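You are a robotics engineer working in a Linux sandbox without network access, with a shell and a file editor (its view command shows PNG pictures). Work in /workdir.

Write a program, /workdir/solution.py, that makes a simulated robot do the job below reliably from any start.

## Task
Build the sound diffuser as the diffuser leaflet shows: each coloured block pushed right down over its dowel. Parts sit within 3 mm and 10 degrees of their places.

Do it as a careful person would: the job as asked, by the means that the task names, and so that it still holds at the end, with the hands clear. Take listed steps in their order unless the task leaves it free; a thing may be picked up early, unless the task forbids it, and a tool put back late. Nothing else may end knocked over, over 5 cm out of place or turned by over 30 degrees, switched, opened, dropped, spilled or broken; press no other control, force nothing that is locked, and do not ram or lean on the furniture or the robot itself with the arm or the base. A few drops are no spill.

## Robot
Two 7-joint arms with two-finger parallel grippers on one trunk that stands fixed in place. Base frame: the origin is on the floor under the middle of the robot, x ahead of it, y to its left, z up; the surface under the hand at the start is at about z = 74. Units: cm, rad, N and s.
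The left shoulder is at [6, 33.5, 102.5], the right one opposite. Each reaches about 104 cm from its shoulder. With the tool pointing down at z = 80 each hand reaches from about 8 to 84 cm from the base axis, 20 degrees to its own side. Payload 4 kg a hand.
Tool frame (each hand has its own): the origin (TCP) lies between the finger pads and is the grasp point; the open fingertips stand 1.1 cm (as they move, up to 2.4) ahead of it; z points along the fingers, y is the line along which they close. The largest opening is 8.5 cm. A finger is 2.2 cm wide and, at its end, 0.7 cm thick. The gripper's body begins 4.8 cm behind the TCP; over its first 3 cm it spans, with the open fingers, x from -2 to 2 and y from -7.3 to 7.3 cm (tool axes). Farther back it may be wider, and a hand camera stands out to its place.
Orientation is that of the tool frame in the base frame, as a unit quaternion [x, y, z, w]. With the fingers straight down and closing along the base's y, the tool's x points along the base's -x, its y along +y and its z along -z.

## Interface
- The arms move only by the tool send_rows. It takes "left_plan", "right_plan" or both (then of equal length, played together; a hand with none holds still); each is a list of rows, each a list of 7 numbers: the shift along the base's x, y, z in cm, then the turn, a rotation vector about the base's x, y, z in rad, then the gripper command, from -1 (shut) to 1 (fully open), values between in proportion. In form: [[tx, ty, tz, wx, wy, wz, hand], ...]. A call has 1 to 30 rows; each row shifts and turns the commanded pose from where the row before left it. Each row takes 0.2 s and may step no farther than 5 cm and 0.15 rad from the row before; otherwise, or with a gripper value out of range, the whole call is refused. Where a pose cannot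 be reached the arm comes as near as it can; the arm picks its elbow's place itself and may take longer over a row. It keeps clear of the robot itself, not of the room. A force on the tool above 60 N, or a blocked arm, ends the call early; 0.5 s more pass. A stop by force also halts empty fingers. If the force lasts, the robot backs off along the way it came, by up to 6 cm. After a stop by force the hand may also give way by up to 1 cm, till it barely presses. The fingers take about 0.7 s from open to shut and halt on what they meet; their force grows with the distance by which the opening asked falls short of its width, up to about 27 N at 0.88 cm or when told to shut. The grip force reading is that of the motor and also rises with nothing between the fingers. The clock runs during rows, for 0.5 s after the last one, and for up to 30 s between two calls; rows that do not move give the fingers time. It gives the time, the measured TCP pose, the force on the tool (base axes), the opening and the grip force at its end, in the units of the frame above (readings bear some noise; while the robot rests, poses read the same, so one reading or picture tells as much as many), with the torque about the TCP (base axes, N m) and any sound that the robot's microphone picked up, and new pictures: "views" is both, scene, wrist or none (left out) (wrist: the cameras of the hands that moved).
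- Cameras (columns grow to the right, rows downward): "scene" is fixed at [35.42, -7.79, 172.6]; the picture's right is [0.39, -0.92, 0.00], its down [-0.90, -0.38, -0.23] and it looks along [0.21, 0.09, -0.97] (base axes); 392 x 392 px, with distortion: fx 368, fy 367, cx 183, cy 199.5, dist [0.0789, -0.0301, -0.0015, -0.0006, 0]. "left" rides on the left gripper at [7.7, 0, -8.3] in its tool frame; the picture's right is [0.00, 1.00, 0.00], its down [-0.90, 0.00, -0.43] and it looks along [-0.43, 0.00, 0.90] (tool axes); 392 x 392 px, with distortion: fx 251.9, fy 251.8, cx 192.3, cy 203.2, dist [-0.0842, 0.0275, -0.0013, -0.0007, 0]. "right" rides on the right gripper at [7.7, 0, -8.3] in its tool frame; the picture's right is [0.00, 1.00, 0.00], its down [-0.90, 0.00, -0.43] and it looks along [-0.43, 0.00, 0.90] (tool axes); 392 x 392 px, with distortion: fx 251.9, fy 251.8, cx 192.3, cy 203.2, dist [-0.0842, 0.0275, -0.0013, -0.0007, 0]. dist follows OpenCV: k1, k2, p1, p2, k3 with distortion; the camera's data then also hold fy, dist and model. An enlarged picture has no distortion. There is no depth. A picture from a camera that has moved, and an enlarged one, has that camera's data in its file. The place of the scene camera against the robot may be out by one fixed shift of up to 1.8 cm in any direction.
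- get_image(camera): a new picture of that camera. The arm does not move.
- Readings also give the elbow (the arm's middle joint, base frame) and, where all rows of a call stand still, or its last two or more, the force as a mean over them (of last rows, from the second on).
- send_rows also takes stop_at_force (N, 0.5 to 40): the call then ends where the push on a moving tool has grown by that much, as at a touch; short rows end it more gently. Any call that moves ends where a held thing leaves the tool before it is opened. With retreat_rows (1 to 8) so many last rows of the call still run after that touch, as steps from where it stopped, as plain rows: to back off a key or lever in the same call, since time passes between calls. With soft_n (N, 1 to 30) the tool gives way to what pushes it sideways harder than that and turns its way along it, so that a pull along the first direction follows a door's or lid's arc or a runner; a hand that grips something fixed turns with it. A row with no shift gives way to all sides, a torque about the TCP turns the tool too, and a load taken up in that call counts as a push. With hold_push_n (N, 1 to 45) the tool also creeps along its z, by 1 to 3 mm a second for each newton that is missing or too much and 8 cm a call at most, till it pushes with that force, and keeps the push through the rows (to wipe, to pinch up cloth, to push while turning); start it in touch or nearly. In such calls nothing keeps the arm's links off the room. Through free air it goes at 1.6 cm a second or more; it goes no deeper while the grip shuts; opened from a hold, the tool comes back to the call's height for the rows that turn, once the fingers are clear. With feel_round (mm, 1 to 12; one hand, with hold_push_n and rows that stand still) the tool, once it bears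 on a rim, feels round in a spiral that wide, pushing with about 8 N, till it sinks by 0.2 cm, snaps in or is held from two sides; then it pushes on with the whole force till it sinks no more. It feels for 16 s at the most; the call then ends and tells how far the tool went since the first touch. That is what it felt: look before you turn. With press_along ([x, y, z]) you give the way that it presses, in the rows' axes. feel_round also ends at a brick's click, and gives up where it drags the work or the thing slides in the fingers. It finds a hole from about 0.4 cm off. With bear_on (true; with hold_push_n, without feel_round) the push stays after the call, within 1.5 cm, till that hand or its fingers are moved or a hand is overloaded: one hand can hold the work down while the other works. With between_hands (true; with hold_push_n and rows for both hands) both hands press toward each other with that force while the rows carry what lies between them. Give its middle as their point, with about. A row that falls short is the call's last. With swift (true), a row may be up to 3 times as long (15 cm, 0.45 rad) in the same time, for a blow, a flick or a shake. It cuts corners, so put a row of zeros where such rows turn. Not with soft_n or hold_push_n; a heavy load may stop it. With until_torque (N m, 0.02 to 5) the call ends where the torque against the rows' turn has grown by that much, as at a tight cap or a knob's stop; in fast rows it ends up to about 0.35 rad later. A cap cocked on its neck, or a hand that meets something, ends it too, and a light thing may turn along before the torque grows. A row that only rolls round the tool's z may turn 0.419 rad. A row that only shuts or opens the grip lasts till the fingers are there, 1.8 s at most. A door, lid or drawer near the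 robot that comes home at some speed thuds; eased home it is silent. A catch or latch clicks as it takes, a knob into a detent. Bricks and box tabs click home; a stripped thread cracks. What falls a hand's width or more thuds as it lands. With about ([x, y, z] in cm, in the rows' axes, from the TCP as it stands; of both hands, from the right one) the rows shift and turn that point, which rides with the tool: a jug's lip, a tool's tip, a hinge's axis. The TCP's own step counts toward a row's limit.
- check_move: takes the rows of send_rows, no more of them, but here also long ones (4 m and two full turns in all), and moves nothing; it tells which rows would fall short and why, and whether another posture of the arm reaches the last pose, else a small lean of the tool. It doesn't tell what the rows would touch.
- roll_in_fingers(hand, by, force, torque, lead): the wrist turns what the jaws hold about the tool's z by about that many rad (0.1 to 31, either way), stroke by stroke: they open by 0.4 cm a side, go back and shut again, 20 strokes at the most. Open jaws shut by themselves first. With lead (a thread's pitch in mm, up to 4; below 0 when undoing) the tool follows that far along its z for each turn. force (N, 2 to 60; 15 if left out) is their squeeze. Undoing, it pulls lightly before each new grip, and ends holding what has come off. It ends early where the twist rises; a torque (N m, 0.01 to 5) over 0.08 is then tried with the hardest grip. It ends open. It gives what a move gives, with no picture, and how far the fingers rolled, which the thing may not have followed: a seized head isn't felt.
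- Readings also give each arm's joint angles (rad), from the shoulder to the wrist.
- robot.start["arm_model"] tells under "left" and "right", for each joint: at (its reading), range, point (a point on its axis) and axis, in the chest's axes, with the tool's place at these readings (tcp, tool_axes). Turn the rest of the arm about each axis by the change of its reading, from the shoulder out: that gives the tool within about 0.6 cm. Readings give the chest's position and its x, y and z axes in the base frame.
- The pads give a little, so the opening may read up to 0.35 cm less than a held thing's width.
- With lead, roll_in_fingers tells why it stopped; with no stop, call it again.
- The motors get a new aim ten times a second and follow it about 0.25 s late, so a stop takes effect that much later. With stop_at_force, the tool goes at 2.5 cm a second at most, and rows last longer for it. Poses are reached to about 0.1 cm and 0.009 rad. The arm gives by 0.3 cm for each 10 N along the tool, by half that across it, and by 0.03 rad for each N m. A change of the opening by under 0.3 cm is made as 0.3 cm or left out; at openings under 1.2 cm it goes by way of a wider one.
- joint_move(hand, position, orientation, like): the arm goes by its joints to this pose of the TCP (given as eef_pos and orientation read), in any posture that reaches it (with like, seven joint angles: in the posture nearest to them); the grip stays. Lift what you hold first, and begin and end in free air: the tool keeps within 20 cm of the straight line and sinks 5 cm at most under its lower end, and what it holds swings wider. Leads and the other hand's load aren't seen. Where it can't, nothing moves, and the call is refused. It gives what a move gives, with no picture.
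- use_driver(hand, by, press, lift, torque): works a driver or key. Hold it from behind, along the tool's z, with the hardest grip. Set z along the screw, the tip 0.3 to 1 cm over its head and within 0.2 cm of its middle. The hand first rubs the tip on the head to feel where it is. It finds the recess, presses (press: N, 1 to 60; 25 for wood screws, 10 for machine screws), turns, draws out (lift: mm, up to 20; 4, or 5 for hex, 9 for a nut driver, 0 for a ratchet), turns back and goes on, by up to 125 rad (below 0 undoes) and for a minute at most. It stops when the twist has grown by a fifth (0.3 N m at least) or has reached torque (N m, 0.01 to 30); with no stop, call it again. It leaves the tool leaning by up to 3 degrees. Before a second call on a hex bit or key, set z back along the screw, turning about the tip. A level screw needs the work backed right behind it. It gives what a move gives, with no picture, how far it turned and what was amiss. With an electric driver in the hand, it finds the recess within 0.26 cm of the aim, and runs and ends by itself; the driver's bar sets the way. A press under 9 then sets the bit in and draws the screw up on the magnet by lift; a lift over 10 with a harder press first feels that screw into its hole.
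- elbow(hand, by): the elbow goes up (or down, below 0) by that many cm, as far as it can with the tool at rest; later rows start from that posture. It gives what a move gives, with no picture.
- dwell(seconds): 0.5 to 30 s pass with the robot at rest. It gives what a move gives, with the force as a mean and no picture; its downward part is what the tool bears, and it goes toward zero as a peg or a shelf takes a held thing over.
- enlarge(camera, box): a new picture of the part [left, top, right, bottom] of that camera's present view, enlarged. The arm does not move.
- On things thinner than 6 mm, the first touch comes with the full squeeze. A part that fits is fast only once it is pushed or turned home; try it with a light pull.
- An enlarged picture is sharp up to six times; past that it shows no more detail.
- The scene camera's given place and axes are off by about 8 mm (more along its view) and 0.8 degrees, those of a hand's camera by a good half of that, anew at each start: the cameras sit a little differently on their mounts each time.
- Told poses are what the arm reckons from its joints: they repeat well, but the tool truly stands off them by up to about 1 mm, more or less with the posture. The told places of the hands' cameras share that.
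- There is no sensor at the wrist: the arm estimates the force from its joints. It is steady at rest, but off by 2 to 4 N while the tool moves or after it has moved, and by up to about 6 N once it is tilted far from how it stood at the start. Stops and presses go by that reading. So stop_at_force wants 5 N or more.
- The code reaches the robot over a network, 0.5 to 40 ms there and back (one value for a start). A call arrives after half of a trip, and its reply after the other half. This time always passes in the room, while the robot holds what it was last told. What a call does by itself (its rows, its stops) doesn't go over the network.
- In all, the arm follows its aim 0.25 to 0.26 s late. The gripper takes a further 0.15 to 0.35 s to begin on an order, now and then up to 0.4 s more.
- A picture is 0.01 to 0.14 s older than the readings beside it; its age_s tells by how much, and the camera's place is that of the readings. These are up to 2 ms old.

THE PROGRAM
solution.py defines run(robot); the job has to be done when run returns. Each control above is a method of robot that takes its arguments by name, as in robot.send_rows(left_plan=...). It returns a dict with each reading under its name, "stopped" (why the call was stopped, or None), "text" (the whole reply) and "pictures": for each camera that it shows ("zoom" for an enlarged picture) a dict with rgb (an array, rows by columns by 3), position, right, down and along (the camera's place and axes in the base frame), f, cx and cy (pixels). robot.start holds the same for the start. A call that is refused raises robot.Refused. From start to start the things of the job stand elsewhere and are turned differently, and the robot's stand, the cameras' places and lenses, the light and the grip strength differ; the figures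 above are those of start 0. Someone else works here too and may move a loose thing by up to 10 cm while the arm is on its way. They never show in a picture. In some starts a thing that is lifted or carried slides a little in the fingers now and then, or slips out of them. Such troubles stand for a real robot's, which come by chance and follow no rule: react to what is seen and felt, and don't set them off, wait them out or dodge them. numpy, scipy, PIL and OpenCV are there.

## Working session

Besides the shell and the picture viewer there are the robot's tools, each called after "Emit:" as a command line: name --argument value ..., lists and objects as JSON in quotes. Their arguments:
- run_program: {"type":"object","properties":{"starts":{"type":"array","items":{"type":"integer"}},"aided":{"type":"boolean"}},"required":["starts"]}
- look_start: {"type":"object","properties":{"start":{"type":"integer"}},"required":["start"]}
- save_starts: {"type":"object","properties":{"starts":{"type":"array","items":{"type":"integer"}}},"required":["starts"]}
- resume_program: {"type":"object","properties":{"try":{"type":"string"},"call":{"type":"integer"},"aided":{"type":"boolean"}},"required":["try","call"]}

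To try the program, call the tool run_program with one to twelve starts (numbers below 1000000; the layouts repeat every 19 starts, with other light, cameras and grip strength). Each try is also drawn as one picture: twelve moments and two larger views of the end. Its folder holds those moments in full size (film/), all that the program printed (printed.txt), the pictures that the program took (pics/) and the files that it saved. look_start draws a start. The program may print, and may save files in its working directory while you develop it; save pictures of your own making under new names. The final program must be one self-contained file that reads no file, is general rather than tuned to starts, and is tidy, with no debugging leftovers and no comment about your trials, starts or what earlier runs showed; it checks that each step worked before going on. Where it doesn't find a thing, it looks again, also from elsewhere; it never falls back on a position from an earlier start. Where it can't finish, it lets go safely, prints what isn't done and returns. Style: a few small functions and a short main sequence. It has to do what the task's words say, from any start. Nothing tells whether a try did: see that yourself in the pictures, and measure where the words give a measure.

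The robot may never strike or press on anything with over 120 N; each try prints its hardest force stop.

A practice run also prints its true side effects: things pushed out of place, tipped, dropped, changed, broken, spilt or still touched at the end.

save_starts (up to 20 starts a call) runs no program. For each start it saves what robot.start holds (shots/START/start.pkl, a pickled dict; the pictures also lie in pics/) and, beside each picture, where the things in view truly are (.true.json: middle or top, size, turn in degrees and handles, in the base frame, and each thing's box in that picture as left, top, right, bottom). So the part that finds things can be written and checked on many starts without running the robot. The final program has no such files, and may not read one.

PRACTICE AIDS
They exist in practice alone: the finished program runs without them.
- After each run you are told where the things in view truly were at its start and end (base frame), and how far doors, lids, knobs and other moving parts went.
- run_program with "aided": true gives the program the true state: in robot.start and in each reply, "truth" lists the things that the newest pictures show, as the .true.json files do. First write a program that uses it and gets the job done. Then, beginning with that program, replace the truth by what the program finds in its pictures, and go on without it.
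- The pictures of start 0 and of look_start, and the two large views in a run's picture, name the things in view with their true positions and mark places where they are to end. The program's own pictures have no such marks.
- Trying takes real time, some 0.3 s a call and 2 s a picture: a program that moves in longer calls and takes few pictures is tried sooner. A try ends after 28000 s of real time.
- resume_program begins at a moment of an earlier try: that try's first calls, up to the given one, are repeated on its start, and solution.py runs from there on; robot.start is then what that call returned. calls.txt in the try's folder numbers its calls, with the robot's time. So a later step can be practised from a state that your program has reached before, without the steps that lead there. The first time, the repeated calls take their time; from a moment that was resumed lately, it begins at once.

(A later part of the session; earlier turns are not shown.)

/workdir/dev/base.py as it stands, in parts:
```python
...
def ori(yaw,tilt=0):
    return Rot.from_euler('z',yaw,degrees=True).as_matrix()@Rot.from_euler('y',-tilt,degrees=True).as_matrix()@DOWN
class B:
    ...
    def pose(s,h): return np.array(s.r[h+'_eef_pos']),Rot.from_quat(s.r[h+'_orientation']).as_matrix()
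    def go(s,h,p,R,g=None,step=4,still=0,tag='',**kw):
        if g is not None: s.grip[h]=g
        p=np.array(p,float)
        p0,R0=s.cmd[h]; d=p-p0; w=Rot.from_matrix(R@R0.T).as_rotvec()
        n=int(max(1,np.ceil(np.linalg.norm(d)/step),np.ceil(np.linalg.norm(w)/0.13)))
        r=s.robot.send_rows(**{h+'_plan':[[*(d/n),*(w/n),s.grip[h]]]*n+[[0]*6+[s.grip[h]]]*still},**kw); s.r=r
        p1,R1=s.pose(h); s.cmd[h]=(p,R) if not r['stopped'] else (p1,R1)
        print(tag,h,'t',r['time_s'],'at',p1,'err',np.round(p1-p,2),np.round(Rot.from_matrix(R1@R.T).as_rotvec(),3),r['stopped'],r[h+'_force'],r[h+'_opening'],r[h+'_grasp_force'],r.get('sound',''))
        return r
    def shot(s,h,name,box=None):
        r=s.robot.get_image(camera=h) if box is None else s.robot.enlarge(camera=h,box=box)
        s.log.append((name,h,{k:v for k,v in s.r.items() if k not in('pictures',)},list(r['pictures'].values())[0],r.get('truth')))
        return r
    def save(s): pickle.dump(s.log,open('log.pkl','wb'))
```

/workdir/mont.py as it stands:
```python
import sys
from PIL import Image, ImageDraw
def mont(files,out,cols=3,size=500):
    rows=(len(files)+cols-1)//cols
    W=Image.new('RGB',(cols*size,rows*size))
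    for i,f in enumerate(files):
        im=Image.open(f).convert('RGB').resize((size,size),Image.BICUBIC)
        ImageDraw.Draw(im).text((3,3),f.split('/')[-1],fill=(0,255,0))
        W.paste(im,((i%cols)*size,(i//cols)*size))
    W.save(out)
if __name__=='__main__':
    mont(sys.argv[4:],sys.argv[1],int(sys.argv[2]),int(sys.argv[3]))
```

View /tmp/a.png

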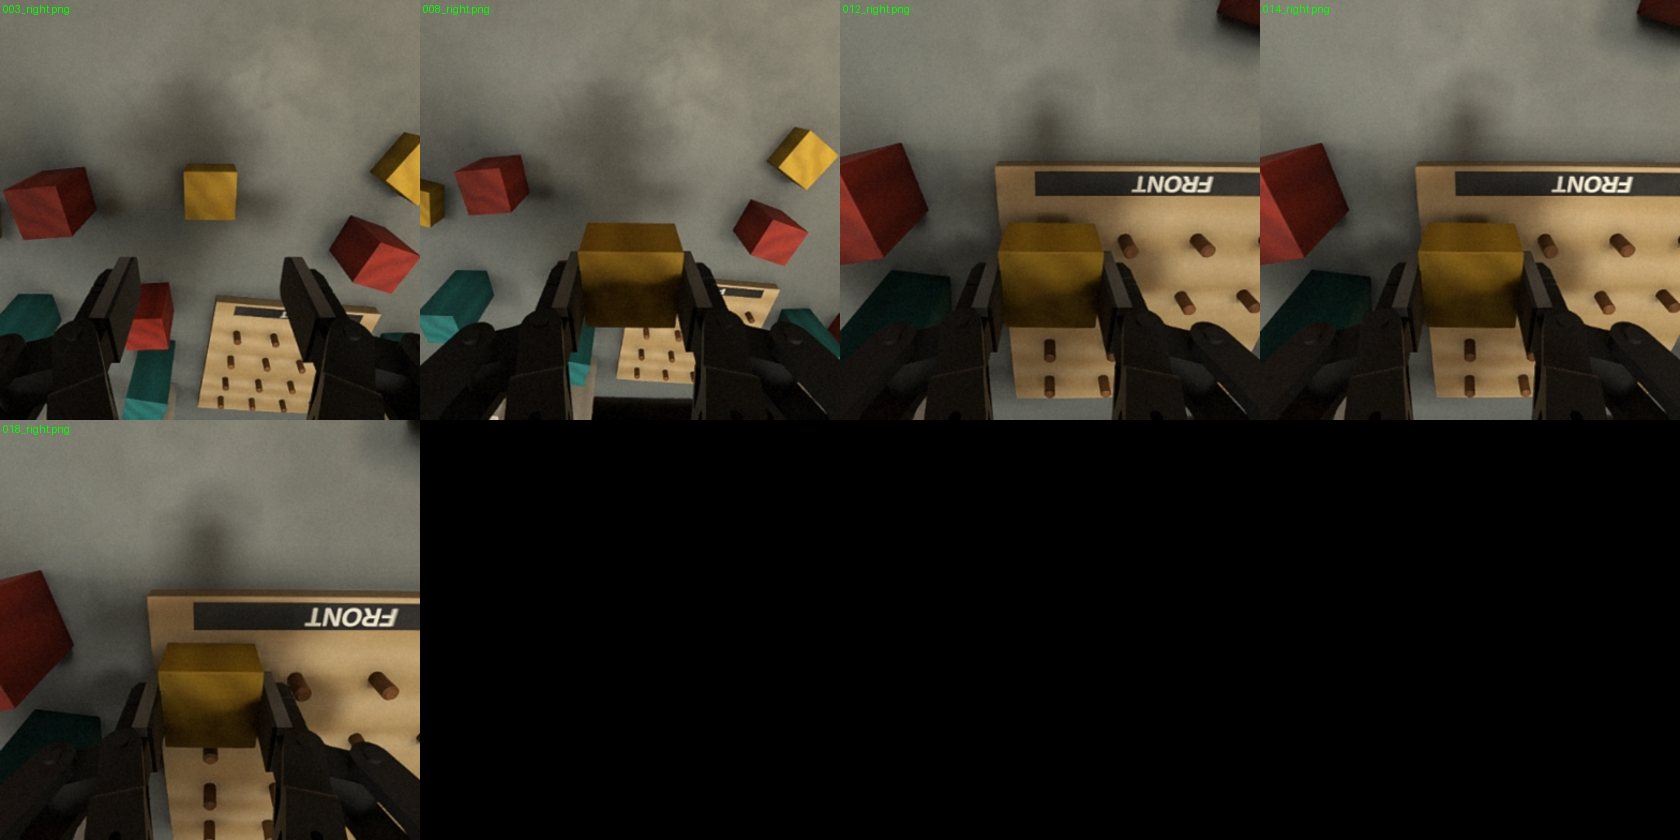

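```bash
cd /workdir && d=runs/004_start0; grep -e '^ax' -e '   up' -e '   lift' $d/printed.txt | sed 's/the force on the tool changed.*got//' | cut -c1-260 | head -24
```

```text
   up right t 14.2 at [62.66 -8.45 80.15] err [-0.05  0.   -0.05] [-0.004  0.002 -0.001] None [1.4, 0.1, -0.5] 3.99 26.6 
ax0 off0 right t 16.7 at [62.66 -8.46 78.15] err [-0.05 -0.01  0.45] [-0.004  0.002 -0.001] stopped in row 9 (right hand):  [0.7, -0.8, 0.6] 3.99 27.2 
   lift right t 17.4 at [62.69 -8.49 80.32] err [ 0.03 -0.03 -0.08] [-0.    -0.004 -0.001] None [0.8, 0.5, 0.4] 3.99 27.3 
   up right t 18.4 at [62.81 -8.45 80.15] err [-0.    0.   -0.05] [-0.    -0.004 -0.001] None [0.8, -0.2, 0.6] 3.99 26.3 
ax0 off0.1 right t 20.1 at [62.72 -8.4  79.39] err [-0.09  0.05  1.69] [-0.    -0.004 -0.001] stopped in row 6 (right hand):  [0.7, 0.7, 0.8] 3.99 27.0 
   lift right t 20.8 at [62.91 -8.49 80.48] err [ 0.19 -0.09  0.08] [ 0.004  0.004 -0.001] None [1.5, 0.5, 0.2] 3.99 27.0 
   up right t 21.7 at [63.05 -8.52 80.2 ] err [ 0.14 -0.07  0.  ] [0.002 0.006 0.001] None [0.6, -0.3, 0.1] 3.99 27.1 
ax0 off0.2 right t 23.4 at [63.03 -8.52 79.53] err [ 0.12 -0.07  1.83] [0.002 0.006 0.001] stopped in row 6 (right hand):  [1.1, 0.3, 1.5] 3.99 27.3 
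   lift right t 24.1 at [62.99 -8.55 80.38] err [-0.04 -0.03 -0.02] [ 0.004 -0.004 -0.001] None [0.8, 0.9, -0.8] 3.99 26.8 
   up right t 25.0 at [62.96 -8.46 80.16] err [-0.05 -0.01 -0.04] [ 0.004 -0.004 -0.001] None [0.6, 1.0, 0.0] 3.99 27.1 
ax0 off0.3 right t 26.7 at [62.99 -8.42 79.53] err [-0.02  0.03  1.83] [ 0.004 -0.004 -0.001] stopped in row 6 (right hand):  [1.0, 0.2, 1.3] 3.99 26.5 
   lift right t 27.4 at [62.94 -8.42 80.31] err [-0.05  0.   -0.09] [-0.006  0.002 -0.001] None [1.6, 0.1, -0.3] 3.99 26.2 
   up right t 28.3 at [63.14 -8.49 80.18] err [-0.02 -0.04 -0.02] [-0.008  0.    -0.001] None [1.3, -0.2, -0.1] 3.99 27.2 
ax0 off0.45 right t 29.9 at [63.16 -8.48 79.52] err [-0.   -0.03  1.82] [-0.008  0.    -0.001] stopped in row 6 (right hand):  [0.7, -0.6, 1.1] 3.99 26.2 
   lift right t 30.8 at [63.14 -8.48 80.37] err [-0.02  0.   -0.03] [ 0.006 -0.002 -0.001] None [1.3, 0.8, 1.3] 3.99 26.7 
   up right t 31.7 at [62.57 -8.48 80.19] err [-0.04 -0.03 -0.01] [ 0.004 -0.004 -0.001] None [1.3, -0.3, -0.2] 3.99 26.3 
ax0 off-0.1 right t 34.3 at [62.63 -8.43 78.16] err [0.02 0.02 0.46] [ 0.006 -0.002 -0.001] stopped in row 9 (right hand):  [0.1, -0.4, 1.8] 3.99 26.9 
   lift right t 35.0 at [62.68 -8.41 80.46] err [0.05 0.02 0.06] [ 0.002  0.008 -0.001] None [1.3, 0.5, 0.6] 3.74 1.6 
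   up right t 35.4 at [62.57 -8.43 80.34] err [0.06 0.02 0.14] [ 0.002  0.008 -0.001] stopped in row 1 (right hand): the held thing left the tool; the commanded pose is now the measured one [2.3, 0.1, 1.1] 1.93 1.8 
ax0 off-0.2 right t 36.8 at [62.6  -8.48 80.02] err [ 0.09 -0.03  2.32] [ 0.002  0.008 -0.001] stopped in row 5 (right hand):  [0.7, 0.1, 1.0] 0.0 22.0 
   lift right t 37.5 at [62.51 -8.42 80.35] err [-0.09  0.06 -0.05] [-0.002 -0.006 -0.001] None [1.4, -0.3, 0.0] 0.0 21.4 
   up right t 38.4 at [62.4  -8.36 80.19] err [-0.01  0.09 -0.01] [-0.002 -0.006 -0.001] None [1.2, -0.7, 0.8] 0.0 21.3 
ax0 off-0.3 right t 39.8 at [62.41 -8.35 80.04] err [-0.    0.1   2.34] [-0.002 -0.006 -0.001] stopped in row 4 (right hand):  [2.1, 0.7, 1.3] 0.0 21.7 
   lift right t 40.5 at [62.35 -8.39 80.38] err [-0.06 -0.04 -0.02] [ 0.006 -0.002 -0.001] None [2.8, 0.1, -0.3] 0.0 21.7 
```

```bash
cd /workdir && python3 - <<'EOF'
s=open('dev/base.py').read()
s=s.replace("s.cmd[h]=(p,R) if not r['stopped'] else (p1,R1)","s.cmd[h]=(p,R) if not r['stopped'] else (p0+d*((p1-p0)@d)/(d@d),R) if 'on the row' in r['stopped'] else (p1,R1)")
s=s.replace("r['stopped'],r[h+'_force']","(r['stopped'] or '')[:60],r[h+'_force']")
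open('dev/base.py','w').write(s)
EOF
cat dev/base.py > solution.py; cat >> solution.py <<'EOF'
def run(robot):
    b=B(robot); go=b.go; h='right'
    go('left',[50,40,103],ori(0))
    R=ori(-9,20)
    go(h,[75.9,-17.5,92],R,g=.5,still=1); b.shot(h,'pre')
    go(h,[75.9,-17.5,84.2],R,step=2,still=1)
    go(h,[75.9,-17.5,84.2],R,g=-1)
    go(h,[75.9,-17.5,94],R,still=2); b.shot(h,'held')
    a=np.radians(-95); Rb=np.array([[np.cos(a),-np.sin(a)],[np.sin(a),np.cos(a)]])
    d=np.array([68.8,-2.7])+Rb@[.5*4.175,1.5*4.175+.7]
    R=ori(-5,20)
    go(h,[*d,94],R); go(h,[*d,87.4],R,still=1); b.shot(h,'hover0')
    def tr(r): print('       ',[(t['name'],t['centre'],t['yaw'],t['tilt']) for t in r['truth'] if 'board' in t['name'] or (t['name'].startswith('white') and abs(t['centre'][1]+3)<9)])
    for off in [(0,0),(.2,0),(-.2,0),(0,.2),(0,-.2),(.25,.25)]:
        q=d+off
        go(h,[*q,87.4],R,still=1,tag='   up')
        r=go(h,[*q,84.9],R,step=.3,stop_at_force=6,tag=f'off{off}'); tr(r)
        if b.pose(h)[0][2]>85.8:
            r=robot.send_rows(right_plan=[[0]*6+[-1]]*2,hold_push_n=10,feel_round=4,press_along=[0,0,-1]); b.r=r
            print(r['time_s'],r['stopped'],r['right_eef_pos'],r['right_orientation'],r['right_force'],r['text'].split('chest axes')[1][60:]); tr(r); b.cmd[h]=b.pose(h)
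        p=b.pose(h)[0]
        go(h,[p[0],p[1],87.6],R,tag='   lift')
    go(h,[*d,97],R)
    go(h,[36,-25,97],ori(0,20))
    go(h,[36,-25,90],ori(-90,-45))
    go(h,[36,-25,81.7],ori(-90,-50),step=1,stop_at_force=6)
    b.r=robot.send_rows(right_plan=[[0,0,-.3,0,0,0,-1]]*20,stop_at_force=6); b.cmd[h]=b.pose(h); print(b.r['text'])
    p=b.pose(h)[0]
    go(h,p,ori(-90,-50),g=1)
    go(h,p+[0,0,12],ori(-90,-50)); b.shot('scene','s')
    go(h,p+[0,4,12],ori(-90,0)); b.shot(h,'lying0')
    go(h,p+[0,8,8],ori(-90,20)); b.shot(h,'lying1')
    b.save()
EOF
```

```text
(no output)
```

Emit:
run_program --starts '[0]' --aided true

```text
start 0: the program ran to its end; ended at 77 s after 44 calls; force stops 0; side effects: none; picture: runs/005_start0/film.png
truly, at the start (base frame, cm): diffuser backboard middle [68.8, -2.7, 75.3], turned -95.0 degrees; yellow block middle [38.4, 12.5, 75.2], turned 23.0 degrees; yellow block middle [44.0, 4.3, 75.2], turned -120.0 degrees; yellow block middle [46.6, -12.0, 75.2], turned -88.0 degrees; yellow block middle [50.0, -33.5, 75.2], turned 76.0 degrees; red block middle [67.0, 19.4, 76.5], turned -98.0 degrees; red block middle [51.3, 2.3, 76.5], turned -17.0 degrees; red block middle [59.2, -17.5, 76.5], turned -84.0 degrees; red block middle [47.4, -24.2, 76.5], turned -83.0 degrees; teal block middle [66.7, 26.0, 77.7], turned -118.0 degrees; teal block middle [66.0, 11.2, 77.7], turned -88.0 degrees; teal block middle [67.3, -17.6, 77.7], turned -102.0 degrees; teal block middle [61.4, -30.4, 77.7], turned -87.0 degrees; white block middle [76.6, 25.9, 79.0], turned -96.0 degrees; white block middle [75.1, 10.9, 79.0], turned 2.0 degrees; white block middle [75.9, -17.5, 79.0], turned -99.0 degrees
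truly, at the end (base frame, cm): diffuser backboard middle [68.7, -2.9, 75.3], turned -96.0 degrees; yellow block middle [38.4, 12.5, 75.2], turned 23.0 degrees; yellow block middle [44.0, 4.3, 75.2], turned -120.0 degrees; yellow block middle [46.6, -12.0, 75.2], turned -88.0 degrees; yellow block middle [50.0, -33.5, 75.2], turned 76.0 degrees; red block middle [67.0, 19.4, 76.5], turned -98.0 degrees; red block middle [51.3, 2.3, 76.5], turned -17.0 degrees; red block middle [59.2, -17.5, 76.5], turned -84.0 degrees; red block middle [47.4, -24.2, 76.5], turned -83.0 degrees; teal block middle [66.7, 26.0, 77.7], turned -118.0 degrees; teal block middle [66.0, 11.2, 77.7], turned -88.0 degrees; teal block middle [67.3, -17.6, 77.7], turned -102.0 degrees; teal block middle [61.4, -30.4, 77.7], turned -87.0 degrees; white block middle [76.6, 25.9, 79.0], turned -96.0 degrees; white block middle [75.1, 10.9, 79.0], turned 2.0 degrees; white block middle [35.9, -19.6, 76.0], turned 180.0 degrees
iffuser backboard', [68.8, -2.8, 75.3], -96.0, 0), ('white block', [75.8, -5.1, 81.6], -95.0, 2)]
54.0 stopped in row 2 (right hand): it sank and bears again, or is held from two sides; the commanded pose is now the measured one [75.78, -5.7, 85.39] [0.044, 0.984, -0.006, 0.174] [0.8, 1.4, -0.5] d in row 2 (right hand): it sank and bears again, or is held from two sides; the commanded pose is now the measured one
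        [('diffuser backboard', [68.8, -2.9, 75.3], -96.0, 0), ('white block', [75.6, -5.6, 80.3], -95.0, 2)]
   lift right t 54.9 at [75.72 -5.71 87.51] err [-0.06 -0.01 -0.09] [ 0.001 -0.001 -0.002]  [-0.4, -0.6, 0.2] 3.99 26.7 
 right t 56.7 at [75.52 -5.42 96.88] err [-0.03 -0.03 -0.12] [ 0.001 -0.001 -0.002]  [0.0, -0.5, -0.5] 3.99 27.3 
 right t 61.0 at [ 35.93 -24.94  96.94] err [-0.07  0.06 -0.06] [-0.002 -0.003 -0.002]  [0.7, 2.3, -0.1] 3.99 26.1 
 right t 64.5 at [ 35.94 -24.94  89.91] err [-0.06  0.06 -0.09] [-0.     0.003 -0.003]  [3.0, 0.5, 0.1] 3.99 26.6 
 right t 68.4 at [ 35.97 -24.89  81.58] err [-0.03  0.11 -0.12] [-0.005 -0.001  0.001]  [4.7, 0.3, -1.0] 3.99 26.8 
time_s: 70.7
left_eef_pos: [49.96, 39.99, 102.96]
left_orientation: [0.0, 1.0, 0.0, 0.0]
left_force: [-0.5, -0.9, 0.2]
left_ft_torque: [0.19, -0.13, -0.04]
left_opening: 8.5
left_grasp_force: 0.0
left_joint angles: [-0.644, 0.438, -0.735, 1.473, 0.295, 1.344, 3.032]
left_elbow: [19.51, 44.0, 140.79]
right_eef_pos: [35.95, -24.97, 79.58]
right_orientation: [0.64, 0.642, 0.299, -0.298]
right_force: [2.8, 0.6, -1.3]
right_ft_torque: [-0.21, 0.43, 0.41]
right_opening: 3.99
right_grasp_force: 26.6
right_joint angles: [-0.941, 0.974, -0.642, 2.208, -0.503, 0.545, 2.496]
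right_elbow: [25.8, -61.31, 126.4]
right joints allow a turn about the tool's z of: [6.283, -2.443]
chest position: [-0.0, -0.01, 102.48]
chest axes: [[1.0, 0.0, 0.0], [0.0, 1.0, 0.0], [0.0, 0.0, 1.0]]
stopped in row 9 (right hand): the force on the tool changed by as much as was asked; the commanded pose now lies on the row's line, as far along as the tool got
 right t 72.1 at [ 35.95 -24.94  79.54] err [ 0.    0.03 -0.04] [-0.001 -0.002  0.002]  [2.6, 0.4, -1.0] 8.5 0.0 
 right t 73.2 at [ 35.95 -24.92  91.56] err [ 0.    0.05 -0.02] [-0.006 -0.003 -0.001]  [3.1, -0.6, -0.5] 8.5 0.0 
 right t 75.4 at [ 35.98 -20.92  91.6 ] err [0.03 0.05 0.02] [ 0.    -0.003 -0.003]  [0.8, -0.4, -0.8] 8.5 0.0 
 right t 76.6 at [ 35.94 -16.93  87.56] err [-0.01  0.04 -0.02] [-0.001 -0.    -0.   ]  [-0.5, 2.0, -0.6] 8.5 0.1
```

```bash
cd /workdir; d=$(ls -d runs/* | tail -1); grep -v -e '^left_' -e '^chest' $d/printed.txt | cut -c1-460; python3 mont.py /tmp/a.png 3 500 $(ls $d/pics/*.png | tail -n +4)
```

```text
 left t 1.7 at [ 49.96  40.   102.96] err [-0.04  0.   -0.04] [-0.004 -0.002 -0.002]  [-1.1, -0.1, 0.3] 8.5 0.0 
 right t 4.0 at [ 75.91 -17.45  91.95] err [ 0.01  0.05 -0.05] [-0.001  0.     0.   ]  [0.6, 1.9, 0.2] 6.44 0.1 
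 right t 5.5 at [ 75.88 -17.48  84.17] err [-0.02  0.02 -0.03] [-0.001  0.     0.   ]  [0.2, -0.7, 1.4] 6.44 0.0 
 right t 7.3 at [ 75.89 -17.5   84.18] err [-0.01  0.   -0.02] [-0.001  0.     0.   ]  [0.4, -0.7, 1.5] 3.99 26.6 
 right t 8.9 at [ 75.89 -17.5   94.02] err [-0.01  0.    0.02] [0.001 0.    0.001]  [0.1, 0.8, -1.0] 3.99 26.2 
 right t 10.2 at [75.5  -5.4  93.91] err [-0.05 -0.01 -0.09] [-0.003  0.001  0.001]  [0.2, -0.4, -1.5] 3.99 26.7 
 right t 11.3 at [75.5  -5.41 87.36] err [-0.05 -0.02 -0.04] [-0.001 -0.003  0.002]  [0.5, 0.4, -0.8] 3.99 27.6 
   up right t 12.2 at [75.49 -5.37 87.37] err [-0.06  0.02 -0.03] [-0.001 -0.003  0.002]  [0.5, 0.4, -0.7] 3.99 27.0 
off(0, 0) right t 14.8 at [75.53 -5.36 85.39] err [-0.02  0.03  0.49] [ 0.001 -0.001  0.002] stopped in row 9 (right hand): the force on the tool changed [0.8, 1.2, 1.3] 3.99 26.5 
        [('diffuser backboard', [68.8, -2.7, 75.3], -95.0, 0), ('white block', [75.6, -5.3, 80.2], -95.0, 0)]
   lift right t 15.7 at [75.5  -5.35 87.56] err [-0.03  0.01 -0.04] [-0.001 -0.003  0.002]  [-0.4, 0.6, 0.2] 3.99 26.9 
   up right t 16.6 at [75.73 -5.4  87.38] err [-0.02 -0.01 -0.02] [-0.001 -0.003  0.002]  [-0.1, 0.7, -0.4] 3.99 26.3 
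off(0.2, 0) right t 18.3 at [75.64 -5.35 86.5 ] err [-0.11  0.04  1.6 ] [-0.001 -0.001  0.002] stopped in row 6 (right hand): the force on the tool changed [1.0, 0.9, -0.6] 3.99 26.6 
        [('diffuser backboard', [68.8, -2.7, 75.3], -95.0, 0), ('white block', [75.6, -5.3, 81.3], -95.0, 0)]
21.3 stopped in row 2 (right hand): it sank and bears again, or is held from two sides; the commanded pose is now the measured one [75.73, -5.41, 85.36] [0.043, 0.983, -0.006, 0.178] [1.2, 1.6, -0.1] d in row 2 (right hand): it sank and bears again, or is held from two sides; the commanded pose is now the measured one
        [('diffuser backboard', [68.9, -2.7, 75.3], -95.0, 0), ('white block', [75.7, -5.3, 80.2], -95.0, 0)]
   lift right t 22.1 at [75.7  -5.33 87.62] err [-0.03  0.08  0.02] [-0.001 -0.001  0.002]  [0.0, 0.7, -0.1] 3.99 27.0 
   up right t 23.1 at [75.44 -5.4  87.36] err [ 0.09 -0.01 -0.04] [ 0.001 -0.001  0.002]  [0.9, 1.4, -0.6] 3.99 26.2 
off(-0.2, 0) right t 24.7 at [75.38 -5.38 86.75] err [0.03 0.01 1.85] [-0.001 -0.001  0.002] stopped in row 6 (right hand): the force on the tool changed [0.5, 1.4, 0.9] 3.99 26.8 
        [('diffuser backboard', [68.9, -2.7, 75.3], -95.0, 0), ('white block', [75.3, -5.3, 81.6], -95.0, 1)]
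31.4 stopped in row 2 (right hand): it sank and bears again, or is held from two sides; the commanded pose is now the measured one [75.55, -5.17, 85.39] [0.043, 0.983, -0.016, 0.18] [0.6, 0.2, 0.2] d in row 2 (right hand): it sank and bears again, or is held from two sides; the commanded pose is now the measured one
        [('diffuser backboard', [68.8, -2.7, 75.3], -95.0, 0), ('white block', [75.5, -5.3, 80.3], -95.0, 1)]
   lift right t 32.2 at [75.55 -5.15 87.55] err [ 0.    0.02 -0.05] [-0.001  0.001 -0.   ]  [0.6, 0.5, 0.6] 3.99 26.6 
   up right t 33.1 at [75.54 -5.18 87.32] err [-0.01  0.01 -0.08] [-0.001  0.001 -0.   ]  [1.1, -0.8, 0.4] 3.99 27.1 
off(0, 0.2) right t 35.8 at [75.56 -5.23 85.39] err [ 0.01 -0.04  0.49] [-0.001 -0.001 -0.   ] stopped in row 9 (right hand): the force on the tool changed [0.8, 1.1, -0.1] 3.99 26.7 
        [('diffuser backboard', [68.7, -2.6, 75.3], -95.0, 0), ('white block', [75.5, -5.2, 80.3], -95.0, 1)]
   lift right t 36.7 at [75.57 -5.2  87.56] err [ 0.01  0.03 -0.04] [-0.001  0.001 -0.   ]  [-0.3, 0.7, 0.3] 3.99 26.4 
   up right t 37.6 at [75.52 -5.59 87.42] err [-0.03 -0.    0.02] [-0.001  0.001 -0.   ]  [-0.3, 0.2, -1.0] 3.99 26.5 
off(0, -0.2) right t 39.2 at [75.58 -5.56 86.74] err [0.03 0.03 1.84] [-0.002  0.001 -0.003] stopped in row 6 (right hand): the force on the tool changed [0.1, 1.4, 1.0] 3.99 26.7 
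        [('diffuser backboard', [68.7, -2.6, 75.3], -95.0, 0), ('white block', [75.5, -5.5, 81.6], -95.0, 1)]
43.4 stopped in row 2 (right hand): it sank and bears again, or is held from two sides; the commanded pose is now the measured one [75.73, -5.58, 85.39] [0.045, 0.984, -0.006, 0.173] [0.3, 0.0, 1.2] d in row 2 (right hand): it sank and bears again, or is held from two sides; the commanded pose is now the measured one
        [('diffuser backboard', [68.8, -2.8, 75.3], -96.0, 0), ('white block', [75.6, -5.5, 80.3], -95.0, 2)]
   lift right t 44.1 at [75.78 -5.56 87.38] err [ 0.05  0.02 -0.22] [ 0.002  0.003 -0.004]  [0.8, 1.0, -0.3] 3.99 26.6 
   up right t 45.0 at [75.8  -5.16 87.34] err [-0.   -0.02 -0.06] [ 0.002  0.001 -0.004]  [0.6, 1.2, -0.4] 3.99 27.0 
off(0.25, 0.25) right t 46.8 at [75.89 -5.14 86.75] err [ 0.09 -0.    1.85] [ 0.002  0.001 -0.004] stopped in row 6 (right hand): the force on the tool changed [-0.3, 0.9, 0.1] 3.99 27.0 
        [('diffuser backboard', [68.8, -2.8, 75.3], -96.0, 0), ('white block', [75.8, -5.1, 81.6], -95.0, 2)]
54.0 stopped in row 2 (right hand): it sank and bears again, or is held from two sides; the commanded pose is now the measured one [75.78, -5.7, 85.39] [0.044, 0.984, -0.006, 0.174] [0.8, 1.4, -0.5] d in row 2 (right hand): it sank and bears again, or is held from two sides; the commanded pose is now the measured one
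        [('diffuser backboard', [68.8, -2.9, 75.3], -96.0, 0), ('white block', [75.6, -5.6, 80.3], -95.0, 2)]
   lift right t 54.9 at [75.72 -5.71 87.51] err [-0.06 -0.01 -0.09] [ 0.001 -0.001 -0.002]  [-0.4, -0.6, 0.2] 3.99 26.7 
 right t 56.7 at [75.52 -5.42 96.88] err [-0.03 -0.03 -0.12] [ 0.001 -0.001 -0.002]  [0.0, -0.5, -0.5] 3.99 27.3 
 right t 61.0 at [ 35.93 -24.94  96.94] err [-0.07  0.06 -0.06] [-0.002 -0.003 -0.002]  [0.7, 2.3, -0.1] 3.99 26.1 
 right t 64.5 at [ 35.94 -24.94  89.91] err [-0.06  0.06 -0.09] [-0.     0.003 -0.003]  [3.0, 0.5, 0.1] 3.99 26.6 
 right t 68.4 at [ 35.97 -24.89  81.58] err [-0.03  0.11 -0.12] [-0.005 -0.001  0.001]  [4.7, 0.3, -1.0] 3.99 26.8 
time_s: 70.7
right_eef_pos: [35.95, -24.97, 79.58]
right_orientation: [0.64, 0.642, 0.299, -0.298]
right_force: [2.8, 0.6, -1.3]
right_ft_torque: [-0.21, 0.43, 0.41]
right_opening: 3.99
right_grasp_force: 26.6
right_joint angles: [-0.941, 0.974, -0.642, 2.208, -0.503, 0.545, 2.496]
right_elbow: [25.8, -61.31, 126.4]
right joints allow a turn about the tool's z of: [6.283, -2.443]
stopped in row 9 (right hand): the force on the tool changed by as much as was asked; the commanded pose now lies on the row's line, as far along as the tool got
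 right t 72.1 at [ 35.95 -24.94  79.54] err [ 0.    0.03 -0.04] [-0.001 -0.002  0.002]  [2.6, 0.4, -1.0] 8.5 0.0 
 right t 73.2 at [ 35.95 -24.92  91.56] err [ 0.    0.05 -0.02] [-0.006 -0.003 -0.001]  [3.1, -0.6, -0.5] 8.5 0.0 
 right t 75.4 at [ 35.98 -20.92  91.6 ] err [0.03 0.05 0.02] [ 0.    -0.003 -0.003]  [0.8, -0.4, -0.8] 8.5 0.0 
 right t 76.6 at [ 35.94 -16.93  87.56] err [-0.01  0.04 -0.02] [-0.001 -0.    -0.   ]  [-0.5, 2.0, -0.6] 8.5 0.1 
```

View /tmp/a.png

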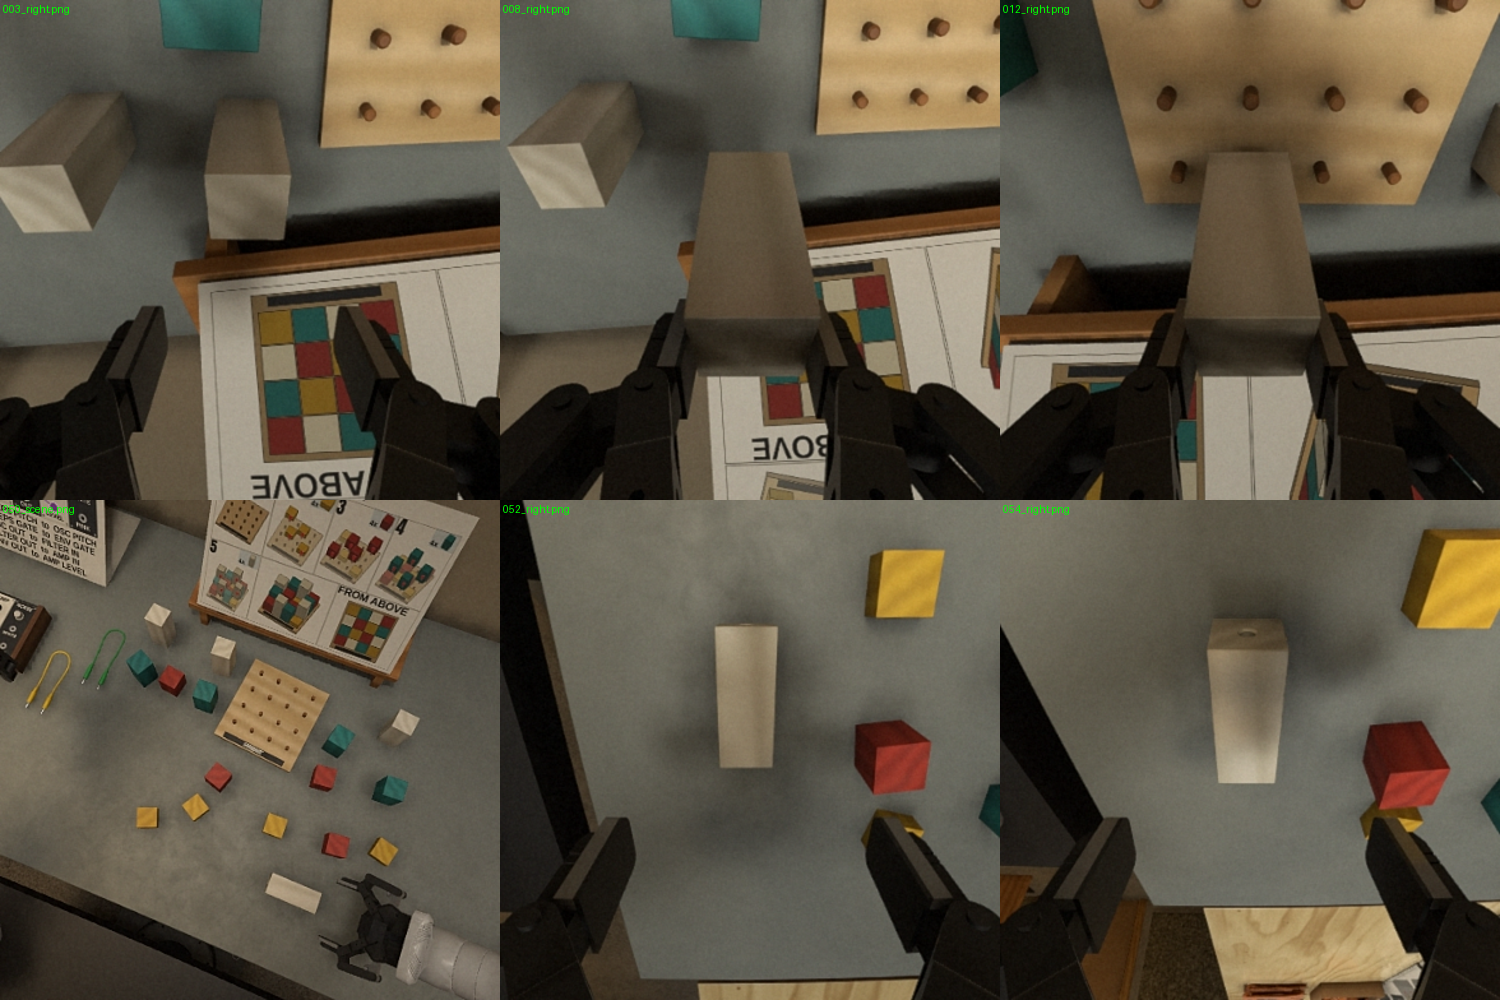

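```bash
cd /workdir && cat > dev/col.py <<'EOF'
import numpy as np, cv2, pickle, json
from scipy.spatial.transform import Rotation as Rot
np.set_printoptions(suppress=True,precision=2,linewidth=200)
def proj(pic,P):
    R=np.c_[pic['right'],pic['down'],pic['along']]
    q=(P-pic['position'])@R; x=q[:,0]/q[:,2]; y=q[:,1]/q[:,2]
    k1,k2,p1,p2,k3=pic.get('dist',np.zeros(5)); r=x*x+y*y; s=1+k1*r+k2*r*r
    return np.c_[pic['f']*(x*s+2*p1*x*y+p2*(r+2*x*x))+pic['cx'],pic.get('fy',pic['f'])*(y*s+p1*(r+2*y*y)+2*p2*x*y)+pic['cy']]
import collections
S=collections.defaultdict(list)
for s in range(19):
    d=pickle.load(open(f'/workdir/shots/{s}/start.pkl','rb'))
    for c in ['left','right']:
        pic=d['pictures'][c]; img=cv2.blur(pic['rgb'].astype(np.float32),(3,3))
        L=np.log(img+2); ch=np.dstack([L[...,0]-L[...,1],L[...,2]-L[...,1],L[...,1]])
        m=(img.min(2)>60)&(abs(ch[...,0])<.2)&(ch[...,1]>-.3)
        tab=np.median(ch[m],0)
        S['table'].append(tab)
        for p in ch[m][::2000]: S['tablepx'].append(p-tab)
        for t in json.load(open(f'/workdir/shots/{s}/pics/000_{c}.true.json'))['things']:
            R=Rot.from_euler('z',t['yaw'],degrees=True).as_matrix(); h=np.array(t['size'])/2
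            pts={'top':[R@[0,0,h[2]]]}
            if 'board' in t['name']: pts={'top':[R@[a,b,-.1] for a in (-4.2,0,4.2) for b in (-3.5,.7,4.9)],'strip':[R@[a,-8.8,-.1] for a in(-5,5)]}
            else:
                e=pic['position']-t['centre']; pts['side']=[n*2 for n in (R[:,0],-R[:,0],R[:,1],-R[:,1]) if (e-2*n)@n/np.linalg.norm(e)>.35]
            for k,P in pts.items():
                if not P: continue
                for u in proj(pic,np.array(P)+t['centre']):
                    if 3<u[0]<388 and 3<u[1]<388 and (u[1]<240 or 120<u[0]<270): S[t['name']+' '+k].append(ch[int(u[1]+.5),int(u[0]+.5)]-tab)
for k,v in sorted(S.items()):
    v=np.array(v); print(k,len(v)); print(np.percentile(v,[3,15,50,85,97],axis=0).T)
ims=[]
for s in range(19):
    d=pickle.load(open(f'/workdir/shots/{s}/start.pkl','rb'))
    pic=d['pictures']['scene']; img=cv2.blur(pic['rgb'].astype(np.float32),(3,3))
    L=np.log(img+2); ch=np.dstack([L[...,0]-L[...,1],L[...,2]-L[...,1],L[...,1]])
    m=(img.min(2)>60)&(abs(ch[...,0])<.2)&(ch[...,1]>-.3)
    print(s,np.median(ch[m],0),S['table'][2*s],S['table'][2*s+1])
EOF
python3 dev/col.py
```

```text
diffuser backboard strip 49
[[ 0.03  0.05  0.1   0.14  0.17]
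 [-0.22 -0.17 -0.07 -0.    0.03]
 [-0.98 -0.89 -0.78 -0.48 -0.28]]
diffuser backboard top 195
[[ 0.14  0.15  0.17  0.19  0.2 ]
 [-0.32 -0.3  -0.26 -0.22 -0.2 ]
 [ 0.08  0.17  0.28  0.36  0.44]]
red block side 73
[[ 0.9   1.    1.06  1.13  1.2 ]
 [-0.39 -0.35 -0.26 -0.21 -0.15]
 [-1.96 -1.78 -1.6  -1.38 -1.27]]
red block top 78
[[ 0.8   0.88  0.93  0.97  1.  ]
 [-0.17 -0.15 -0.13 -0.1  -0.06]
 [-0.91 -0.79 -0.64 -0.53 -0.48]]
table 38
[[-0.02  0.    0.05  0.06  0.09]
 [-0.19 -0.16 -0.13 -0.09 -0.08]
 [ 4.52  4.61  4.74  4.84  4.97]]
tablepx 1998
[[-0.03 -0.02 -0.    0.01  0.07]
 [-0.08 -0.02  0.    0.02  0.03]
 [-0.31 -0.15 -0.01  0.11  0.33]]
teal block side 79
[[-1.   -0.96 -0.9  -0.8  -0.76]
 [-0.05 -0.03  0.    0.02  0.03]
 [-1.12 -0.9  -0.73 -0.6  -0.52]]
teal block top 63
[[-0.91 -0.88 -0.83 -0.79 -0.77]
 [ 0.02  0.02  0.04  0.04  0.05]
 [-0.23 -0.1  -0.01  0.09  0.13]]
white block side 55
[[ 0.04  0.07  0.08  0.1   0.11]
 [-0.11 -0.1  -0.09 -0.07 -0.05]
 [-0.34 -0.25 -0.09  0.02  0.09]]
white block top 41
[[ 0.03  0.04  0.04  0.05  0.06]
 [-0.06 -0.05 -0.04 -0.03 -0.02]
 [ 0.44  0.46  0.51  0.58  0.62]]
yellow block side 24
[[ 0.11  0.23  0.29  0.32  0.34]
 [-1.59 -1.33 -1.13 -0.83 -0.2 ]
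 [-1.09 -0.95 -0.76 -0.23  0.14]]
yellow block top 81
[[ 0.21  0.22  0.24  0.26  0.28]
 [-0.98 -0.95 -0.86 -0.77 -0.7 ]
 [-0.02  0.11  0.27  0.35  0.38]]
0 [ 0.06 -0.14  4.56] [ 0.04 -0.16  4.73] [ 0.01 -0.1   4.62]
1 [ 0.04 -0.14  4.86] [ 0.04 -0.11  4.95] [ 0.05 -0.14  4.77]
2 [ 0.05 -0.12  4.66] [ 0.05 -0.12  4.8 ] [ 0.   -0.08  4.69]
3 [ 0.03 -0.17  4.68] [ 0.02 -0.18  4.83] [ 0.11 -0.21  4.71]
4 [ 0.05 -0.12  4.8 ] [ 0.07 -0.12  4.71] [ 0.05 -0.13  4.66]
5 [ 0.08 -0.14  4.65] [ 0.07 -0.14  4.75] [ 0.07 -0.13  4.51]
6 [ 0.05 -0.15  4.8 ] [-0.03 -0.09  4.69] [ 0.03 -0.12  4.58]
7 [ 0.01 -0.06  4.74] [-0.01 -0.11  4.89] [-0.03 -0.07  4.72]
8 [ 0.02 -0.2   4.7 ] [ 0.03 -0.19  4.59] [ 0.02 -0.15  4.59]
9 [ 0.02 -0.12  4.81] [ 0.06 -0.16  5.01] [ 0.02 -0.12  4.6 ]
10 [-0.01 -0.11  4.9 ] [-0.02 -0.11  4.98] [ 0.05 -0.15  4.75]
11 [ 0.05 -0.13  4.75] [ 0.06 -0.15  4.81] [ 0.03 -0.14  4.37]
12 [ 0.04 -0.16  4.93] [ 0.02 -0.17  4.76] [ 0.1  -0.19  4.77]
13 [ 0.05 -0.11  4.75] [ 0.02 -0.09  4.84] [ 0.03 -0.08  4.81]
14 [ 0.06 -0.12  4.76] [ 0.05 -0.11  4.62] [ 0.06 -0.14  4.65]
15 [ 0.1  -0.14  4.74] [-0.01 -0.09  4.75] [ 0.06 -0.12  4.73]
16 [ 0.03 -0.13  4.78] [ 0.06 -0.14  4.75] [ 0.05 -0.14  4.68]
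17 [ 0.08 -0.12  4.65] [ 0.05 -0.11  4.84] [ 0.05 -0.13  4.64]
18 [ 0.05 -0.11  4.93] [ 0.05 -0.13  4.87] [ 0.02 -0.09  4.77]
```

```bash
cd /workdir && python3 - <<'EOF'
import cv2,numpy as np
def grid(f):
    im=cv2.resize(cv2.imread(f),None,fx=2,fy=2,interpolation=cv2.INTER_CUBIC)
    return im
cv2.imwrite('/tmp/a.png',np.vstack([np.hstack([grid('runs/005_start0/pics/003_right.png'),grid('runs/002_start0/z2.png')]),np.hstack([grid('runs/002_start0/z1.png'),grid('runs/002_start0/z0.png')])]))
EOF
```

```text
(no output)
```

View /tmp/a.png

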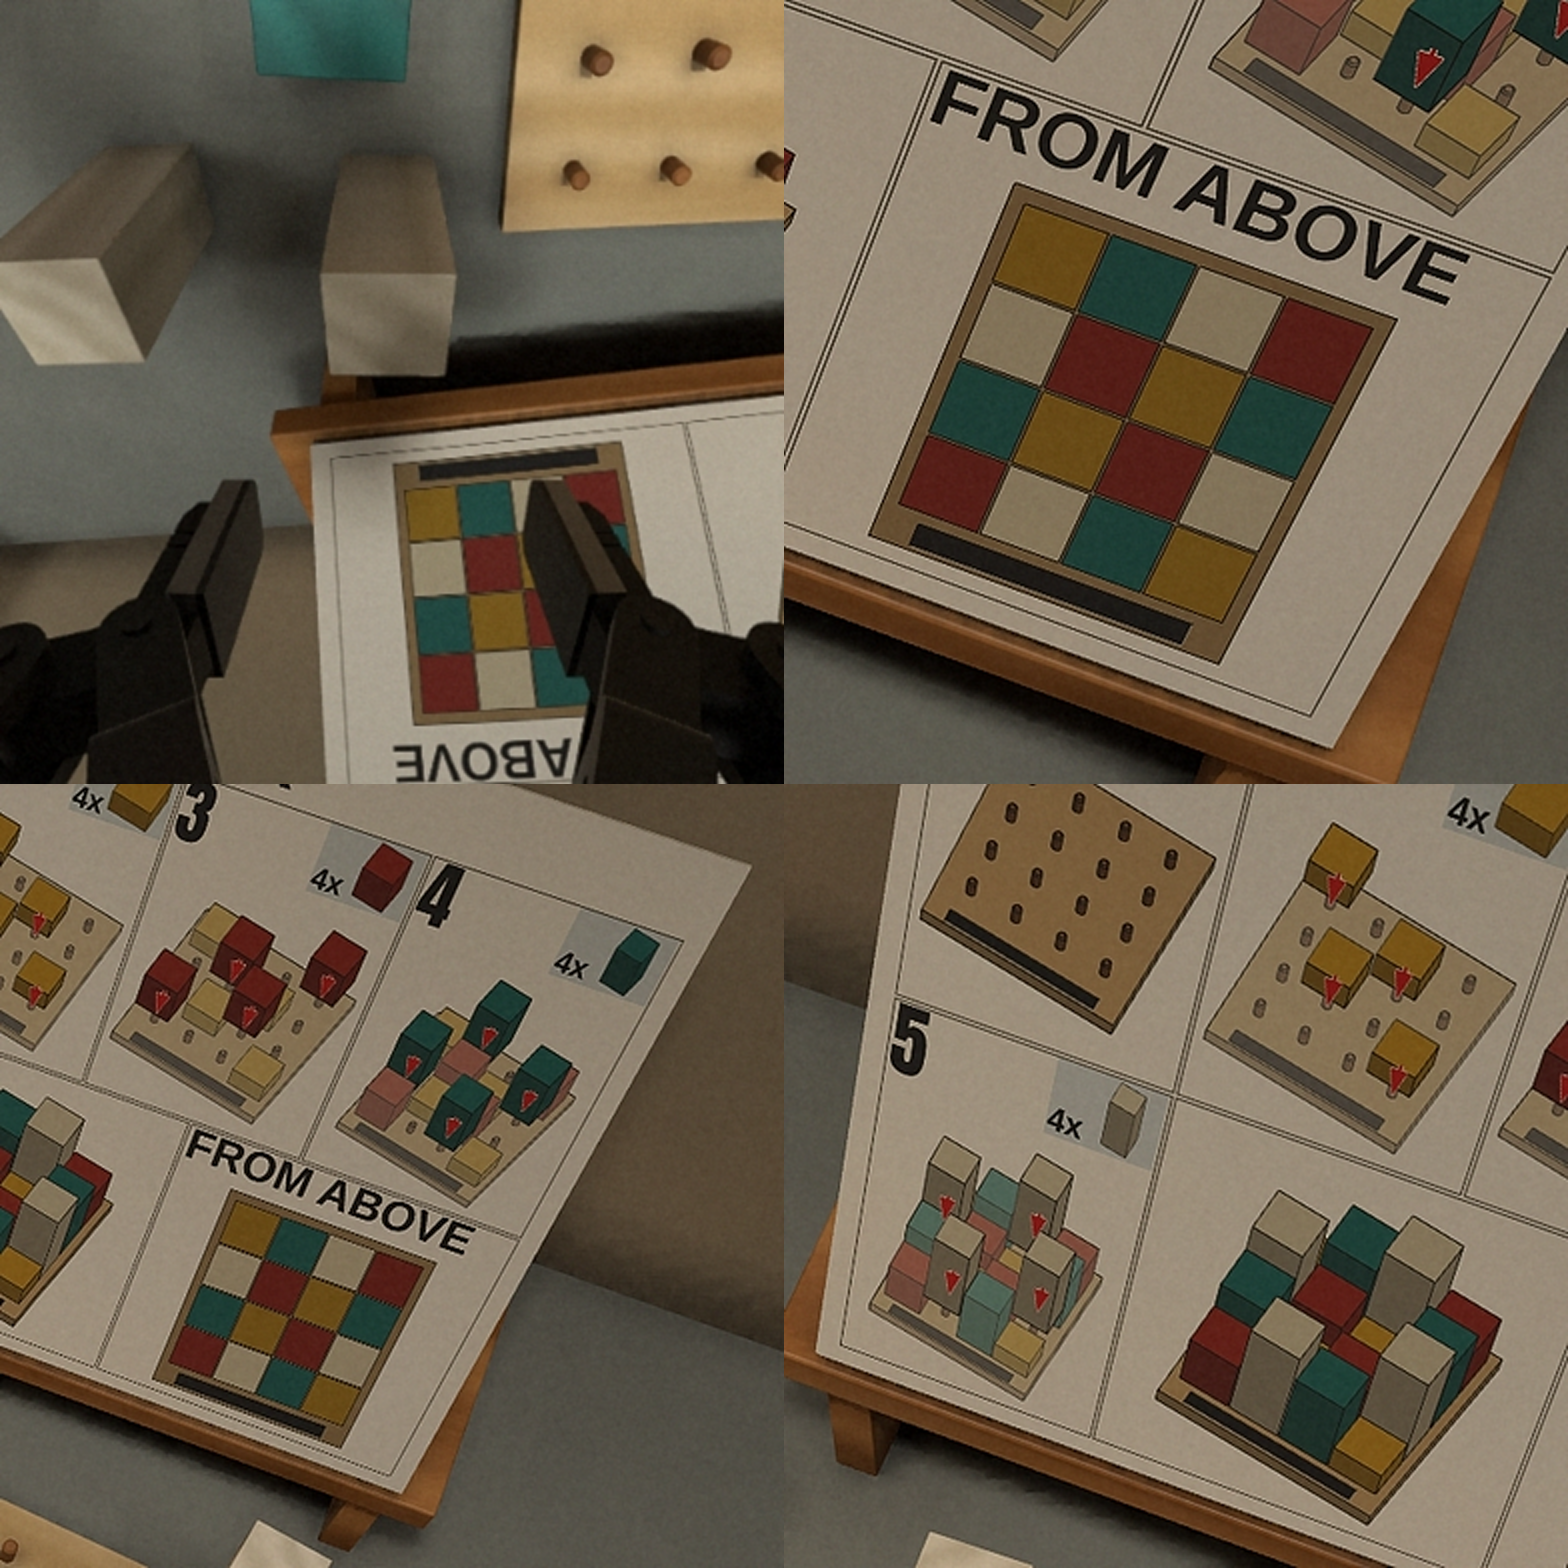

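```bash
cd /workdir && python3 - <<'EOF'
import numpy as np, json, cv2
from scipy.optimize import least_squares
np.set_printoptions(suppress=True,precision=2)
def cam(f):
    j=json.load(open(f)); return j
W=cam('runs/005_start0/pics/003_right.json'); Z2=cam('runs/002_start0/pics/003_zoom.json'); Z1=cam('runs/002_start0/pics/002_zoom.json'); Z0=cam('runs/002_start0/pics/001_zoom.json')
def ray(j,u,v):
    K=np.array([[j['f'],0,j['cx']],[0,j.get('fy',j['f']),j['cy']],[0,0,1]])
    x=cv2.undistortPoints(np.array([[[u/2-.25,v/2-.25]]]),K,np.array(j.get('dist',[0]*5),float))[0,0]
    d=np.c_[j['right'],j['down'],j['along']]@[*x,1]; return np.array(j['position']),d/np.linalg.norm(d)
# scene shift from the board corners in z3
Z3=cam('runs/002_start0/pics/004_zoom.json')
c=[(177,541-520),(479,681-520),(326,998-520),(14,850-520)]
P=[]
for u,v in c:
    o,d=ray(Z3,u*784/520,v*784/520); P.append(o+d*(75.2-o[2])/d[2])
P=np.array(P); print(P.mean(0),np.linalg.norm(P-np.roll(P,1,0),axis=1))
sh=np.array([68.8,-2.7,75.2])-P.mean(0)
def tri(a,b):
    (o1,d1),(o2,d2)=a,b; o2=o2+sh
    t=np.linalg.lstsq(np.c_[d1,-d2],o2-o1,rcond=None)[0]; return o1+t[0]*d1,np.linalg.norm(o1+t[0]*d1-o2-t[1]*d2)
pts={'FR':(ray(W,393,465),ray(Z2,1219-784,662)),'FL':(ray(W,621,442),ray(Z2,870-784,535)),'BR':(ray(W,414,724),ray(Z2,1396-784,318)),'paperR':(ray(W,311,444),ray(Z2,1334-784,747)),'ledge':(ray(W,272,434),ray(Z1,426,1519-784))}
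Q={}
for k,(a,b) in pts.items(): Q[k],e=tri(a,b); print(k,Q[k],e)
ex=Q['FR']-Q['FL']; ey=Q['BR']-Q['FR']; print(np.linalg.norm(ex),np.linalg.norm(ey),ex/np.linalg.norm(ex),ey/np.linalg.norm(ey),np.degrees(np.arcsin(ey[2]/np.linalg.norm(ey))))
ex/=np.linalg.norm(ex); ey-=ex*(ey@ex); ey/=np.linalg.norm(ey); n=np.cross(ex,ey)
def onp(r):
    o,d=r;o=o+sh; return o+d*((Q['FR']-o)@n)/(d@n)
c=onp(ray(Z2,1130-784,419)); print('grid centre',c)
for k,r in {'paperTR':ray(Z1,752,865-784),'paperBR':ray(Z1,402,1492-784),'paperBL':ray(Z0,816-784,1354-784),'gTL':ray(Z2,1025-784,203),'gBR':ray(Z2,1225-784,623),'gTR':ray(Z2,1373-784,327),'gBL':ray(Z2,901-784,503),'s0':ray(Z2,918-784,523),'s1':ray(Z2,1181-784,645)}.items():
    p=onp(r); print(k,p,np.array([(p-c)@ex,(p-c)@ey]))
EOF
```

```text
[68.01 -3.04 75.2 ] [19.62 18.1  19.44 18.07]
FR [ 84.21 -18.49  82.9 ] 0.027494073044647946
FL [83.57 -8.53 83.4 ] 0.29111554180646204
BR [ 89.21 -18.43  92.48] 0.04956164756767738
paperR [ 83.81 -22.42  81.46] 0.10492388008473207
ledge [ 82.83 -24.07  81.46] 0.2915381145968443
10.00083470985622 10.808944727106233 [ 0.06 -1.   -0.05] [0.46 0.01 0.89] 62.408739924027415
grid centre [ 86.64 -13.63  88.4 ]
paperTR [ 98.29 -21.84 109.24] [ 7.88 23.99]
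paperBR [ 83.84 -22.26  81.55] [ 8.77 -7.23]
paperBL [81.64 19.81 84.59] [-33.45  -6.19]
gTL [88.49 -9.07 92.72] [-4.65  4.62]
gBR [ 84.74 -18.18  83.97] [ 4.63 -4.74]
gTR [ 88.99 -17.99  92.14] [4.3  4.47]
gBL [84.28 -9.17 84.66] [-4.41 -4.47]
s0 [84.13 -9.78 84.26] [-3.79 -4.88]
s1 [ 84.19 -17.42  83.05] [ 3.89 -5.81]
```

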